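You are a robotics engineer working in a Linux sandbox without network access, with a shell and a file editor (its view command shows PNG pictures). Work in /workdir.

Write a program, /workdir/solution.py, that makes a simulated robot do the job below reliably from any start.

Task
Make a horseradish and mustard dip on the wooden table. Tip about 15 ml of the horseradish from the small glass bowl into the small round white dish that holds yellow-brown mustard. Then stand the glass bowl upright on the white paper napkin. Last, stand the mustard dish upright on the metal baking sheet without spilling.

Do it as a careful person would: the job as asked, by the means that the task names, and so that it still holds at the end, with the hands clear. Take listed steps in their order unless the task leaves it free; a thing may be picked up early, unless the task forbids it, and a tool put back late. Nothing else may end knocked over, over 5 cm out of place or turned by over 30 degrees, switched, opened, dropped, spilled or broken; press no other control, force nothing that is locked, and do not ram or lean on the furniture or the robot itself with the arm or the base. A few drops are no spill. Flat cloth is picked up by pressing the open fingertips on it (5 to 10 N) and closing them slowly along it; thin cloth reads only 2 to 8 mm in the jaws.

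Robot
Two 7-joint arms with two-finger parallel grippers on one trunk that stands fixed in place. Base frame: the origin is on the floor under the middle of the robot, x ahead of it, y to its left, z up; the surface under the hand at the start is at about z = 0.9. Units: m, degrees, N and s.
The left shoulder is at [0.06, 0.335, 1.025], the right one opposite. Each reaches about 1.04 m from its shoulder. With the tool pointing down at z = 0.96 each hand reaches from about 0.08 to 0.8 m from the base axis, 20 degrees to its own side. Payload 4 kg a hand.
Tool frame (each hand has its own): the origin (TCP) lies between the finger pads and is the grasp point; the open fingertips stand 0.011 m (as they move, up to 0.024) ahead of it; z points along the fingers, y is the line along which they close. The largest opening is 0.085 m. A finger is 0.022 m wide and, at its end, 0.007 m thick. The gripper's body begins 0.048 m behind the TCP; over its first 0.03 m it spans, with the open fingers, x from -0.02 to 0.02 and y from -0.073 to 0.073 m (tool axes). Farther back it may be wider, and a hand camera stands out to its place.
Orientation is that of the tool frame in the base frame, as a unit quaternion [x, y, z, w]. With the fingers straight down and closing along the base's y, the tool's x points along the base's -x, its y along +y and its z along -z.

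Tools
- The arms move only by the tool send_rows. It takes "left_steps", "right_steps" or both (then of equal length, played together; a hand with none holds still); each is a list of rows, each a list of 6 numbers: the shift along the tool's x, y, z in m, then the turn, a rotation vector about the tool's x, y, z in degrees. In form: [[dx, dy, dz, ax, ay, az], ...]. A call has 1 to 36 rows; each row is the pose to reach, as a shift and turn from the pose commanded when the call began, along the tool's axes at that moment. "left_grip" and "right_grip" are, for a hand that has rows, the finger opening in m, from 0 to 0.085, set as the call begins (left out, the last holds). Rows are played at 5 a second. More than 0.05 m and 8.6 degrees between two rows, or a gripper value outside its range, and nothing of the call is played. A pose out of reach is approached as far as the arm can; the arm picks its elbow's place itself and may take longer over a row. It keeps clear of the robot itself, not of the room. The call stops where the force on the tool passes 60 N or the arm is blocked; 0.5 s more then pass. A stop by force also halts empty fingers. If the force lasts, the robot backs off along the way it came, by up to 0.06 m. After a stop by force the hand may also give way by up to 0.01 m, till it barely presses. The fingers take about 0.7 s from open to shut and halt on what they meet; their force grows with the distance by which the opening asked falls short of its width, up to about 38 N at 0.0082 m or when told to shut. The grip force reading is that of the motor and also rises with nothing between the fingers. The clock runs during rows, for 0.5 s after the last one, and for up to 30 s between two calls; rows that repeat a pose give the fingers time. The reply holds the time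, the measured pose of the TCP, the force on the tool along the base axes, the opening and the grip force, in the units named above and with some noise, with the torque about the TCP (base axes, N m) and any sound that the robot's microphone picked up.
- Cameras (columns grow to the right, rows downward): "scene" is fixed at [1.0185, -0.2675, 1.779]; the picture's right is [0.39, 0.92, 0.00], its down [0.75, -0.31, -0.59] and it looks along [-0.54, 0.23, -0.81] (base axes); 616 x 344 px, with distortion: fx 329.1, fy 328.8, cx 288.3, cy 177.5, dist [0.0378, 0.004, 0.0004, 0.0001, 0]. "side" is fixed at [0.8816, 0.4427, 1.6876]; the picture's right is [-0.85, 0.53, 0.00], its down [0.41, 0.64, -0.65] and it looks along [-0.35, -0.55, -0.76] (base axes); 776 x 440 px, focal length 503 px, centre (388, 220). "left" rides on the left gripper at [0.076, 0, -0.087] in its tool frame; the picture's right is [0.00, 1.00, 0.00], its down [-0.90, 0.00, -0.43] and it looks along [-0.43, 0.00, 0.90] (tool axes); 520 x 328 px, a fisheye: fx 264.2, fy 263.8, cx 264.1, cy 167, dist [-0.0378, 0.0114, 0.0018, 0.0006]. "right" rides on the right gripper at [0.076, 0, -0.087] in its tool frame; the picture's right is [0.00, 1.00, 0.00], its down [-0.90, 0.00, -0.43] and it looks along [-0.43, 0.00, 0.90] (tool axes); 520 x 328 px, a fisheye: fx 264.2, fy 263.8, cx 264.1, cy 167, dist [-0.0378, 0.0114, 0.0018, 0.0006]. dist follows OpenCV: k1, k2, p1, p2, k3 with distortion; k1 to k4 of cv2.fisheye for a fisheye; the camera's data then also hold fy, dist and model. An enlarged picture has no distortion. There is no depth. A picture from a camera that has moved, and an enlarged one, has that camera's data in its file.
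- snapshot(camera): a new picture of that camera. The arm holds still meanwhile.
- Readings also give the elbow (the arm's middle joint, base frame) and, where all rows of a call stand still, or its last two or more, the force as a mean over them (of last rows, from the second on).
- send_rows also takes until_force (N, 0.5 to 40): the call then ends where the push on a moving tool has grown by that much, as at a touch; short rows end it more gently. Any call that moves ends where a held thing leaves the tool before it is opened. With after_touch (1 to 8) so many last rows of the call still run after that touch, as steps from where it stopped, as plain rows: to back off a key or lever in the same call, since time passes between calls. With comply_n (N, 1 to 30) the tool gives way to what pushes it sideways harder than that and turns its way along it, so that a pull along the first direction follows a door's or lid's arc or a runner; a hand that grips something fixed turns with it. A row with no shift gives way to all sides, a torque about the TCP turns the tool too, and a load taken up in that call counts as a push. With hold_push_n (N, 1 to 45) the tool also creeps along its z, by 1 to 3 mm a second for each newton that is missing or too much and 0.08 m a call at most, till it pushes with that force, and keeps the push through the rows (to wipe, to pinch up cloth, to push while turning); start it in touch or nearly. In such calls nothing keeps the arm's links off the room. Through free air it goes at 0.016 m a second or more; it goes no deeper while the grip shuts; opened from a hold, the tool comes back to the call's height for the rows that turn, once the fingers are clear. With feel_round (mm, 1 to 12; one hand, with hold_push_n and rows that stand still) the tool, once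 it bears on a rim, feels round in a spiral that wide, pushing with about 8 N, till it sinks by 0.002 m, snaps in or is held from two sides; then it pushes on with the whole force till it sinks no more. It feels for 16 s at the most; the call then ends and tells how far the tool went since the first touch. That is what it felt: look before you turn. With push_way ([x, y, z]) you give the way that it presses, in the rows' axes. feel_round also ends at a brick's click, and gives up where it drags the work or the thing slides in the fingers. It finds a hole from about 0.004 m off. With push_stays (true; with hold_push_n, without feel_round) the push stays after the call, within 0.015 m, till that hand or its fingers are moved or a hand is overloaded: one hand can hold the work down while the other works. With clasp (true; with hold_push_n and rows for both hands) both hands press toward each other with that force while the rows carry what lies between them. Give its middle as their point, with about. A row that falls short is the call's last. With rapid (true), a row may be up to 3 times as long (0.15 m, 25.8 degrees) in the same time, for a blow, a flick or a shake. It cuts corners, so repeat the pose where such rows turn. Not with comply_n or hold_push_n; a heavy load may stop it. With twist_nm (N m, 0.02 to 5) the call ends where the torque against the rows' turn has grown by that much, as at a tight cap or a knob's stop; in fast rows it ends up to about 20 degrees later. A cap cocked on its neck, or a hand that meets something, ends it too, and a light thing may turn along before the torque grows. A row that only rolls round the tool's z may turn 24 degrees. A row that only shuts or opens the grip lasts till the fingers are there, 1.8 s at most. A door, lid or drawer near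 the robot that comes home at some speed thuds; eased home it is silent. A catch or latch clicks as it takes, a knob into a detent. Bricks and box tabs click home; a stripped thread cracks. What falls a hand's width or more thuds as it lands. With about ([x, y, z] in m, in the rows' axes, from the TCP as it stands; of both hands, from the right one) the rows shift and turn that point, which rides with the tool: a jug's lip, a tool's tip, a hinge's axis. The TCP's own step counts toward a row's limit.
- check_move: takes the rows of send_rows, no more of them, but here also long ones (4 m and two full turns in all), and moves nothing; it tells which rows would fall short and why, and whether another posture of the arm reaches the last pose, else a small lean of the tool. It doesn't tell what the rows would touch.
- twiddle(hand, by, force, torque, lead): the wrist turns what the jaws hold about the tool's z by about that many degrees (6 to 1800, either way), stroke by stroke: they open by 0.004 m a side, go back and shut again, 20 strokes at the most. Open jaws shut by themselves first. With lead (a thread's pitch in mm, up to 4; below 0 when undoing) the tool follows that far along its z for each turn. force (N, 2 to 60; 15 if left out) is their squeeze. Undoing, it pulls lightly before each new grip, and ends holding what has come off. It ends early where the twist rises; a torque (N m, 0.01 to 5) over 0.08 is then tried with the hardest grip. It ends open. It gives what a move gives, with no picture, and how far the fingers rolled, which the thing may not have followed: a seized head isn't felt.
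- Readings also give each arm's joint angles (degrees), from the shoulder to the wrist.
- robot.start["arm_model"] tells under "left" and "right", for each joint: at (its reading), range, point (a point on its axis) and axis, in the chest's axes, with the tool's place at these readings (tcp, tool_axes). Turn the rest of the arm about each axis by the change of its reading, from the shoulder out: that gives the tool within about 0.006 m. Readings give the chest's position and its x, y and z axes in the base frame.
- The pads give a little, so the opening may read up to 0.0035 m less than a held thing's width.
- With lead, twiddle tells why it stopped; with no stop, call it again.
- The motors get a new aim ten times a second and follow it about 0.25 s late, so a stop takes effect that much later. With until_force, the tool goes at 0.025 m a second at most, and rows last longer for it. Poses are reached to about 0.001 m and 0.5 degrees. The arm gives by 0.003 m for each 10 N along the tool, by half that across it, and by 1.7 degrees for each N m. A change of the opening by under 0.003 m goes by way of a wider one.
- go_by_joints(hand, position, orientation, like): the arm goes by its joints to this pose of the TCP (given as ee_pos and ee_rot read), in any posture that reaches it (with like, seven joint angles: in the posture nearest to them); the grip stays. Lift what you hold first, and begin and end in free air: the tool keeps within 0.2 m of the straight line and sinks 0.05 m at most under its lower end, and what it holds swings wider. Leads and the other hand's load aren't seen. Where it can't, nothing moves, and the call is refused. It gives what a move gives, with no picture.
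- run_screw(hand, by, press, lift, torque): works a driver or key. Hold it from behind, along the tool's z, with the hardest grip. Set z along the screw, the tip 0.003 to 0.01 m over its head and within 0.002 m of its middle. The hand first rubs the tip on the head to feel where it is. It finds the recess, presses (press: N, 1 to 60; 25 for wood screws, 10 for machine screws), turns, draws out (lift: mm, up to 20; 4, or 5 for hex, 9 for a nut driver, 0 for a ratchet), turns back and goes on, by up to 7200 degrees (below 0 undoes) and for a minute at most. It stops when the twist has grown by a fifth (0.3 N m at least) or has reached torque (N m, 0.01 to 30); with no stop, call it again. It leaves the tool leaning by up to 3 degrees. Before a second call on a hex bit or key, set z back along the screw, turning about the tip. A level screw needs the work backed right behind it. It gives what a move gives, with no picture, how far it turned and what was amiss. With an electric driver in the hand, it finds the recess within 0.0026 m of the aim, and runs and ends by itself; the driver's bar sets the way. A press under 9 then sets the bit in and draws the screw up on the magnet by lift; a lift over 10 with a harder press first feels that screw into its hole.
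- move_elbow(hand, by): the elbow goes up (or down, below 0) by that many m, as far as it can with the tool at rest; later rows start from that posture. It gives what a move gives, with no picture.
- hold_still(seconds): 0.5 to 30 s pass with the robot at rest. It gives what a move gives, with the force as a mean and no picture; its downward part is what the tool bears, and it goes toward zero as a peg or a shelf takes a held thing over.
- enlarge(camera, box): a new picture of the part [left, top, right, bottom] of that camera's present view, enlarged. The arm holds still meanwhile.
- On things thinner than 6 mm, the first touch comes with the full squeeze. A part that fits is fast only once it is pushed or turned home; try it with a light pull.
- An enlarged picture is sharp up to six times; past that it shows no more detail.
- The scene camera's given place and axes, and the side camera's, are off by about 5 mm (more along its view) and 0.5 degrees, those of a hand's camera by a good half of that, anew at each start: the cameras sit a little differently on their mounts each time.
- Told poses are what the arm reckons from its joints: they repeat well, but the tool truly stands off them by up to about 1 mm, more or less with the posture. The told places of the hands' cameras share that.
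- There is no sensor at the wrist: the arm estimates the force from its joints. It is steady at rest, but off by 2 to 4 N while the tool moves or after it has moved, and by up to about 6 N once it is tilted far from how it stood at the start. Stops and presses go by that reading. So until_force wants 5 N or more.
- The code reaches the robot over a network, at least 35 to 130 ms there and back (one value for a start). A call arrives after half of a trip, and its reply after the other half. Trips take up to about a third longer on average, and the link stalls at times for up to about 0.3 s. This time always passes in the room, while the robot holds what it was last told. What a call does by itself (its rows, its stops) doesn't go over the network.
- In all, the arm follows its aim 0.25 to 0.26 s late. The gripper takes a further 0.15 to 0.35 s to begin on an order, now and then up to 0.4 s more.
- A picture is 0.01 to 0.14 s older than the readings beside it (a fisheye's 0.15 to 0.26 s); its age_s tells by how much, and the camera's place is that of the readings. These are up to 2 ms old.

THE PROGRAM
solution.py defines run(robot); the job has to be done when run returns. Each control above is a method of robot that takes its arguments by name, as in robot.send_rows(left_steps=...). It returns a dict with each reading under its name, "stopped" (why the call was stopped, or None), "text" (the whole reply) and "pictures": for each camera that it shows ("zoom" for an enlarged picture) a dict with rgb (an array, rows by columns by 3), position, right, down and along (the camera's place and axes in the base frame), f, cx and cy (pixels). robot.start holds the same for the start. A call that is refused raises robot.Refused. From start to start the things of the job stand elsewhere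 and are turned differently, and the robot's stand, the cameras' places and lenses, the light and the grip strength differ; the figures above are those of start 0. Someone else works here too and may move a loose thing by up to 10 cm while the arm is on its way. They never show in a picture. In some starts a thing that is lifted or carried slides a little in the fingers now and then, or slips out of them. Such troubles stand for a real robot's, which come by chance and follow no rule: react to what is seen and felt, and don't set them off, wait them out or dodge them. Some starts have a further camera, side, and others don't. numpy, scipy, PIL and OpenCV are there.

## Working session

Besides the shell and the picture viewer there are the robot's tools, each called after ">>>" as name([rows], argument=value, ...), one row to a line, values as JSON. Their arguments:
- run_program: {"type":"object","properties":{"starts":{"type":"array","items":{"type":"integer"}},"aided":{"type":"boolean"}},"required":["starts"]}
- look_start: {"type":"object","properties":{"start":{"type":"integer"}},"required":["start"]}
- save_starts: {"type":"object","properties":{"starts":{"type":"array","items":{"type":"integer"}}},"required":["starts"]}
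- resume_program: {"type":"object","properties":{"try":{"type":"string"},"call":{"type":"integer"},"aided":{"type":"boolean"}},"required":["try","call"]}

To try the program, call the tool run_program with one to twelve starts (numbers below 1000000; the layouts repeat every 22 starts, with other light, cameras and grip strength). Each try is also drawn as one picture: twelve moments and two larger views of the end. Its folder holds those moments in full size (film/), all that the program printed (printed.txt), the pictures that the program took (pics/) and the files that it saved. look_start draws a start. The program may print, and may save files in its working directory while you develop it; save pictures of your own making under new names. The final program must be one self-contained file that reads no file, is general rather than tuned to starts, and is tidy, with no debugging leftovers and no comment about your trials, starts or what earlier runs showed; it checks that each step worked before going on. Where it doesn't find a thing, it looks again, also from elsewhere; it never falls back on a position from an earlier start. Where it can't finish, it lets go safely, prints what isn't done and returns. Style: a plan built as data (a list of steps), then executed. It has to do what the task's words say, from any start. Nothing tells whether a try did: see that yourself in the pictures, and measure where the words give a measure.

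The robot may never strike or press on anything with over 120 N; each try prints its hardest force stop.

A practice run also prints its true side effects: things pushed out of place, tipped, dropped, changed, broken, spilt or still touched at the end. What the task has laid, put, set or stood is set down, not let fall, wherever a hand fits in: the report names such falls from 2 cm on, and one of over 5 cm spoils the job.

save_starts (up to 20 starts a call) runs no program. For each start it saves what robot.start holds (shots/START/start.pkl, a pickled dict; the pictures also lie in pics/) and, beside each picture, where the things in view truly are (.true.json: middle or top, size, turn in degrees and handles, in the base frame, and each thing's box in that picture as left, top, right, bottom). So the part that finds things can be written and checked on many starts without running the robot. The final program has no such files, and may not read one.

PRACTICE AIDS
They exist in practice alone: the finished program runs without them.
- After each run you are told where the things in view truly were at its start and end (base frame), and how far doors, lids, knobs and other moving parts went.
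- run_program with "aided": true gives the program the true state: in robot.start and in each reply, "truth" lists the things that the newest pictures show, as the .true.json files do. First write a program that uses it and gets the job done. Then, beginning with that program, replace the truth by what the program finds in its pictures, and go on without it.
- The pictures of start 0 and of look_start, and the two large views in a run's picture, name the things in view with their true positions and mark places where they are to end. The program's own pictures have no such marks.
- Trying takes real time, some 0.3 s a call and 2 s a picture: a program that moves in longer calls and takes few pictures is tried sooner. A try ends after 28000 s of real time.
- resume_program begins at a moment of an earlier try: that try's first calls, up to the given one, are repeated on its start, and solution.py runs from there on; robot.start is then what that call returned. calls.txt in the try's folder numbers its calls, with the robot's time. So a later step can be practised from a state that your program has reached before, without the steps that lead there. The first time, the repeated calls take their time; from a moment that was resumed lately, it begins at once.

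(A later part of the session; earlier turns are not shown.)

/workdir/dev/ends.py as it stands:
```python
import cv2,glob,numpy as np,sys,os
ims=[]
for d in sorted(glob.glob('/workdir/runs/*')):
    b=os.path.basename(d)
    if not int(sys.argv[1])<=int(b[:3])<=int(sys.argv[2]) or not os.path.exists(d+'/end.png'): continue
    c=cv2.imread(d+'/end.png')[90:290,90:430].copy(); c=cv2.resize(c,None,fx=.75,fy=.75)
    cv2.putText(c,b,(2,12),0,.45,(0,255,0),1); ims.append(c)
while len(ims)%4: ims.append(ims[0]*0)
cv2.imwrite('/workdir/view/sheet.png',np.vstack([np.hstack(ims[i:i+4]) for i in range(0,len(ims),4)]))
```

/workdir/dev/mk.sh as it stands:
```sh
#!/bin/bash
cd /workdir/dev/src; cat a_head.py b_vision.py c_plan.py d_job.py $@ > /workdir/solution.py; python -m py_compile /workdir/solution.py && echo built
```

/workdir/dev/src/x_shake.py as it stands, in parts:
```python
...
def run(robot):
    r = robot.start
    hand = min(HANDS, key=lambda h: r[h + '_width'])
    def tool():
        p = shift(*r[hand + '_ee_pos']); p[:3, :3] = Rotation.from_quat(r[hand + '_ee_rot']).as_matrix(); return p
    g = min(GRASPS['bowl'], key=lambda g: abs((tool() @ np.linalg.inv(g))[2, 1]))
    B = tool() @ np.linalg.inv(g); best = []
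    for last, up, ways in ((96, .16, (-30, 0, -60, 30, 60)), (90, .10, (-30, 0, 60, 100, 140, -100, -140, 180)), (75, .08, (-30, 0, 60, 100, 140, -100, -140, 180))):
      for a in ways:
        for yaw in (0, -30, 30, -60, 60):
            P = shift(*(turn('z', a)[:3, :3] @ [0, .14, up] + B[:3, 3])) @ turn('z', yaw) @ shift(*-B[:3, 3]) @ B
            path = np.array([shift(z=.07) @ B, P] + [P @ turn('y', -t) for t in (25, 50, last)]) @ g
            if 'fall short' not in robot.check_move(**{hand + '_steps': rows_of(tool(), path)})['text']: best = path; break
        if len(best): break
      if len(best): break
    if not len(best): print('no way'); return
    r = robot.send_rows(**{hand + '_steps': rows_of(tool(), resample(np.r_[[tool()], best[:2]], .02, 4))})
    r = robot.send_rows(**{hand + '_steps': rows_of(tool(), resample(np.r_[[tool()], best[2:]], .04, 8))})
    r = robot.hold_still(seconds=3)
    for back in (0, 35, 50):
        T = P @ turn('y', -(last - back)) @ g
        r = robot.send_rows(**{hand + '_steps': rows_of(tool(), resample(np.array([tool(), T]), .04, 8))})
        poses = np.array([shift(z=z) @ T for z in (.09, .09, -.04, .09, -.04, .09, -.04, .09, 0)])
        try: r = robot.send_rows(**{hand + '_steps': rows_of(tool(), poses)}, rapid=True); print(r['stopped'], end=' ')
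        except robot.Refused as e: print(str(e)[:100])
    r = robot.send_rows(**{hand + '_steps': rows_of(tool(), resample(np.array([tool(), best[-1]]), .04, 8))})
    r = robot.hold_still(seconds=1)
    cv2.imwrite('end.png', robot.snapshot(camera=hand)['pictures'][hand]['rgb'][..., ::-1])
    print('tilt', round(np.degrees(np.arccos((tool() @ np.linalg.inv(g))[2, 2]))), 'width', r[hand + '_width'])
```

>>> resume_program(try="096_start326", call=86)

```text
start 326: the program ran to its end; ended at 148 s after 30 calls; force stops 0; side effects: horseradish bowl tipped; spilled 30 ml or g; horseradish bowl is still touched; something was spilt; picture: runs/106_start326/film.png
truly, at the start (base frame, m): small glass bowl middle [0.364, 0.203, 0.923], turned -113.0 degrees; mustard dish middle [0.712, -0.08, 0.915], turned 76.0 degrees; paper napkin middle [0.658, 0.218, 0.901], its own corners [[0.569, 0.25, 0.9], [0.65, 0.124, 0.9], [0.65, 0.124, 0.901], [0.569, 0.25, 0.901]], 54% lying open; baking sheet top [0.555, -0.337, 0.904], turned 1.0 degrees; baking sheet middle [0.555, -0.337, 0.909], turned 1.0 degrees; teaspoon middle [0.562, -0.372, 0.911], turned -89.0 degrees; spoon middle [0.667, -0.287, 0.953], turned -88.0 degrees
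truly, at the end (base frame, m): small glass bowl middle [0.665, 0.023, 1.171], turned -141.0 degrees; mustard dish middle [0.712, -0.08, 0.915], turned 76.0 degrees; paper napkin middle [0.658, 0.218, 0.901], its own corners [[0.569, 0.25, 0.9], [0.65, 0.124, 0.9], [0.65, 0.124, 0.901], [0.569, 0.25, 0.901]], 54% lying open; baking sheet top [0.556, -0.337, 0.904], turned 1.0 degrees; spoon middle [0.671, -0.286, 0.955], turned -88.0 degrees; tongs middle [0.405, 0.855, 0.915], turned -90.0 degrees; baking sheet middle [0.556, -0.337, 0.909], turned 1.0 degrees; small ramekin middle [0.645, 0.725, 0.923], turned -90.0 degrees; rectangular dish middle [0.722, 0.503, 0.934], turned -90.0 degrees; whisk middle [0.48, 0.85, 0.927], turned -90.0 degrees
None None None tilt 167 width 0.0059
```

>>> resume_program(try="096_start332", call=86)

```text
start 332: the program ran to its end; ended at 149 s after 13 calls; force stops 0; side effects: horseradish bowl tipped; spilled 31 ml or g; horseradish bowl is still touched; something was spilt; picture: runs/107_start332/film.png
truly, at the start (base frame, m): small glass bowl middle [0.383, 0.275, 0.923], turned -148.0 degrees; mustard dish middle [0.374, -0.083, 0.915], turned -77.0 degrees; paper napkin middle [0.658, 0.168, 0.901], its own corners [[0.569, 0.2, 0.9], [0.65, 0.074, 0.9], [0.65, 0.074, 0.901], [0.569, 0.2, 0.901]], 54% lying open; baking sheet top [0.555, -0.279, 0.904], turned 1.0 degrees; baking sheet middle [0.555, -0.279, 0.909], turned 1.0 degrees; teaspoon middle [0.562, -0.314, 0.911], turned -89.0 degrees; spoon middle [0.667, -0.23, 0.952], turned -88.0 degrees
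truly, at the end (base frame, m): small glass bowl middle [0.455, 0.014, 1.169], turned -132.0 degrees; mustard dish middle [0.374, -0.083, 0.915], turned -77.0 degrees; paper napkin middle [0.658, 0.168, 0.901], its own corners [[0.569, 0.2, 0.9], [0.65, 0.074, 0.9], [0.65, 0.074, 0.901], [0.569, 0.2, 0.901]], 54% lying open; baking sheet top [0.556, -0.279, 0.904], turned 1.0 degrees; tongs middle [0.405, 0.805, 0.915], turned -90.0 degrees; whisk middle [0.48, 0.8, 0.927], turned -90.0 degrees; small ramekin middle [0.645, 0.675, 0.923], turned -90.0 degrees; spoon middle [0.671, -0.228, 0.955], turned -88.0 degrees; baking sheet middle [0.556, -0.279, 0.909], turned 1.0 degrees; lid middle [0.675, 0.78, 1.021], turned -80.0 degrees; fork middle [0.69, 0.595, 0.911], turned -4.0 degrees; rectangular dish middle [0.723, 0.452, 0.934], turned -90.0 degrees
None None None tilt 168 width 0.0064
```

>>> resume_program(try="096_start333", call=84)

```text
start 333: the program ran to its end; ended at 144 s after 13 calls; force stops 1, the hardest at 60 N; side effects: horseradish bowl tipped; spilled 116 ml or g; horseradish bowl is still touched; something was spilt; picture: runs/108_start333/film.png
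truly, at the start (base frame, m): small glass bowl middle [0.719, 0.056, 0.923], turned -123.0 degrees; mustard dish middle [0.424, 0.131, 0.915], turned 169.0 degrees; paper napkin middle [0.658, 0.268, 0.901], its own corners [[0.569, 0.3, 0.9], [0.65, 0.174, 0.9], [0.65, 0.174, 0.901], [0.569, 0.3, 0.901]], 54% lying open; baking sheet top [0.555, -0.318, 0.904], turned 1.0 degrees; baking sheet middle [0.555, -0.318, 0.909], turned 1.0 degrees; teaspoon middle [0.562, -0.353, 0.911], turned -89.0 degrees; spoon middle [0.667, -0.27, 0.951], turned -88.0 degrees
truly, at the end (base frame, m): small glass bowl middle [0.482, 0.233, 1.168], turned 26.0 degrees; mustard dish middle [0.424, 0.131, 0.915], turned 169.0 degrees; paper napkin middle [0.658, 0.268, 0.901], its own corners [[0.569, 0.3, 0.9], [0.65, 0.174, 0.9], [0.65, 0.174, 0.901], [0.569, 0.3, 0.901]], 54% lying open; baking sheet top [0.556, -0.318, 0.904], turned 1.0 degrees; teaspoon middle [0.562, -0.353, 0.911], turned -89.0 degrees; baking sheet middle [0.556, -0.318, 0.909], turned 1.0 degrees; rectangular dish middle [0.738, 0.553, 0.934], turned -78.0 degrees; spoon middle [0.671, -0.267, 0.955], turned -88.0 degrees
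stopped in row 7 (left hand): the force on the tool passed its limit at 60 N (the readings are from after the stop); the commanded pose is now the measured one None None tilt 168 width 0.0064
```

```bash
cd /workdir; dev/mk.sh; cmp solution.py dev/clean_091.py && echo same; python dev/ends.py 105 120
```

```text
built
same
```

View /workdir/view/sheet.png

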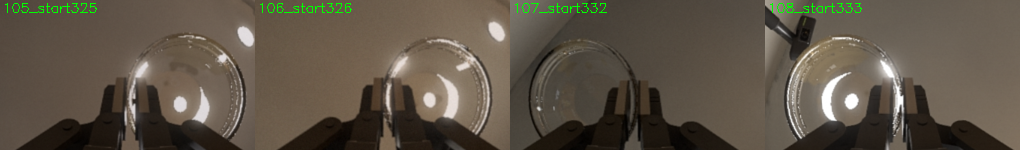

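```bash
cd /workdir; sed -i 's/(.09, .09, -.04, .09, -.04, .09, -.04, .09, 0)/(.14, .14, .02, .14, .02, .14, .02, .14, .02)/' dev/src/x_shake.py; dev/mk.sh x_shake.py
```

```text
built
```

>>> resume_program(try="096_start333", call=84)

```text
start 333: the program ran to its end; ended at 143 s after 13 calls; force stops 0; side effects: egg dish tipped; horseradish bowl tipped; spilled 119 ml or g; egg dish was pushed out of place; horseradish bowl is still touched; something was spilt; picture: runs/109_start333/film.png
truly, at the start (base frame, m): small glass bowl middle [0.719, 0.056, 0.923], turned -123.0 degrees; mustard dish middle [0.424, 0.131, 0.915], turned 169.0 degrees; paper napkin middle [0.658, 0.268, 0.901], its own corners [[0.569, 0.3, 0.9], [0.65, 0.174, 0.9], [0.65, 0.174, 0.901], [0.569, 0.3, 0.901]], 54% lying open; baking sheet top [0.555, -0.318, 0.904], turned 1.0 degrees; baking sheet middle [0.555, -0.318, 0.909], turned 1.0 degrees; teaspoon middle [0.562, -0.353, 0.911], turned -89.0 degrees; spoon middle [0.667, -0.27, 0.951], turned -88.0 degrees
truly, at the end (base frame, m): small glass bowl middle [0.481, 0.233, 1.167], turned 26.0 degrees; mustard dish middle [0.424, 0.131, 0.915], turned 169.0 degrees; paper napkin middle [0.658, 0.268, 0.901], its own corners [[0.569, 0.3, 0.9], [0.65, 0.174, 0.9], [0.65, 0.174, 0.901], [0.569, 0.3, 0.901]], 54% lying open; baking sheet top [0.556, -0.318, 0.904], turned 1.0 degrees; teaspoon middle [0.562, -0.353, 0.911], turned -89.0 degrees; baking sheet middle [0.556, -0.318, 0.909], turned 1.0 degrees; rectangular dish middle [0.677, 0.54, 0.955], turned -77.0 degrees; spoon middle [0.671, -0.267, 0.955], turned -88.0 degrees
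None row 1 steps farther than a row can; nothing moved
None tilt 168 width 0.006
```

```bash
cd /workdir; dev/mk.sh; cmp solution.py dev/clean_091.py && echo same; python - <<'E'
import cv2,glob,numpy as np
ims=[]
for d in sorted(glob.glob('runs/096*')):
    f=cv2.imread(d+'/film.png'); h,w=f.shape[:2]
    c=cv2.resize(f[400:600,960:1280],(400,250),interpolation=cv2.INTER_CUBIC); cv2.putText(c,d[-3:],(330,30),0,.7,(0,255,0),2); ims.append(c)
c=cv2.resize(cv2.imread(sorted(glob.glob('runs/109*'))[0]+'/end.png'),(400,250)); cv2.putText(c,'333 replay',(5,20),0,.6,(0,255,0),2); ims.append(c)
while len(ims)%3: ims.append(ims[0]*0)
cv2.imwrite('view/ends096.png',np.vstack([np.hstack(ims[i:i+3]) for i in range(0,len(ims),3)]))
E
grep -nE "open\(|pickle|truth|imwrite|start[0-9]|TODO" solution.py; tail -5 solution.py
```

```text
built
same
    undone = list(itertools.dropwhile(lambda step: carry_out(job, step), PLAN))
    if not carry_out(job, LAST):
        undone.append(LAST)
    if undone:
        print("Not done: " + "; ".join(step.what for step in undone))
```

View /workdir/view/ends096.png

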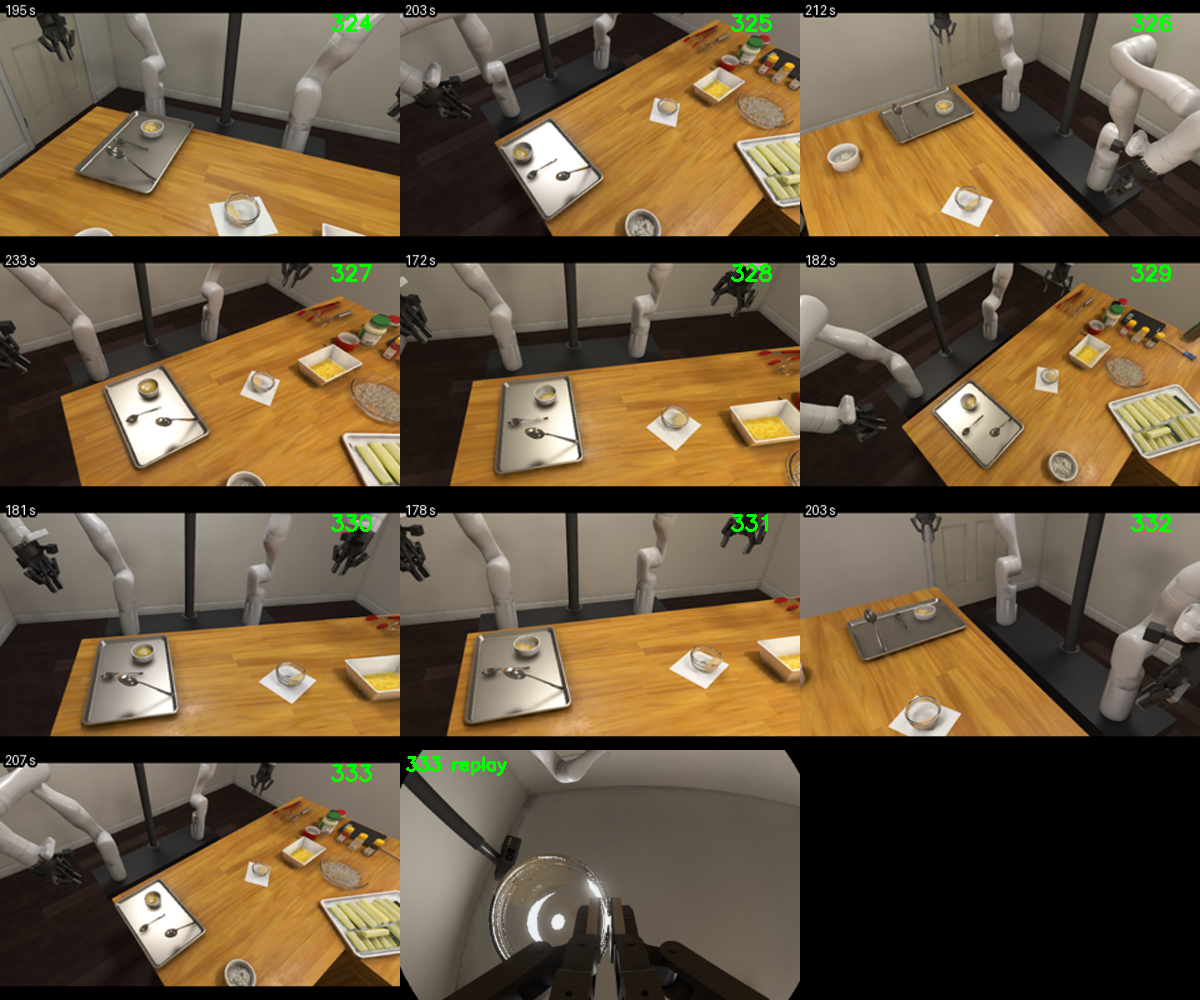

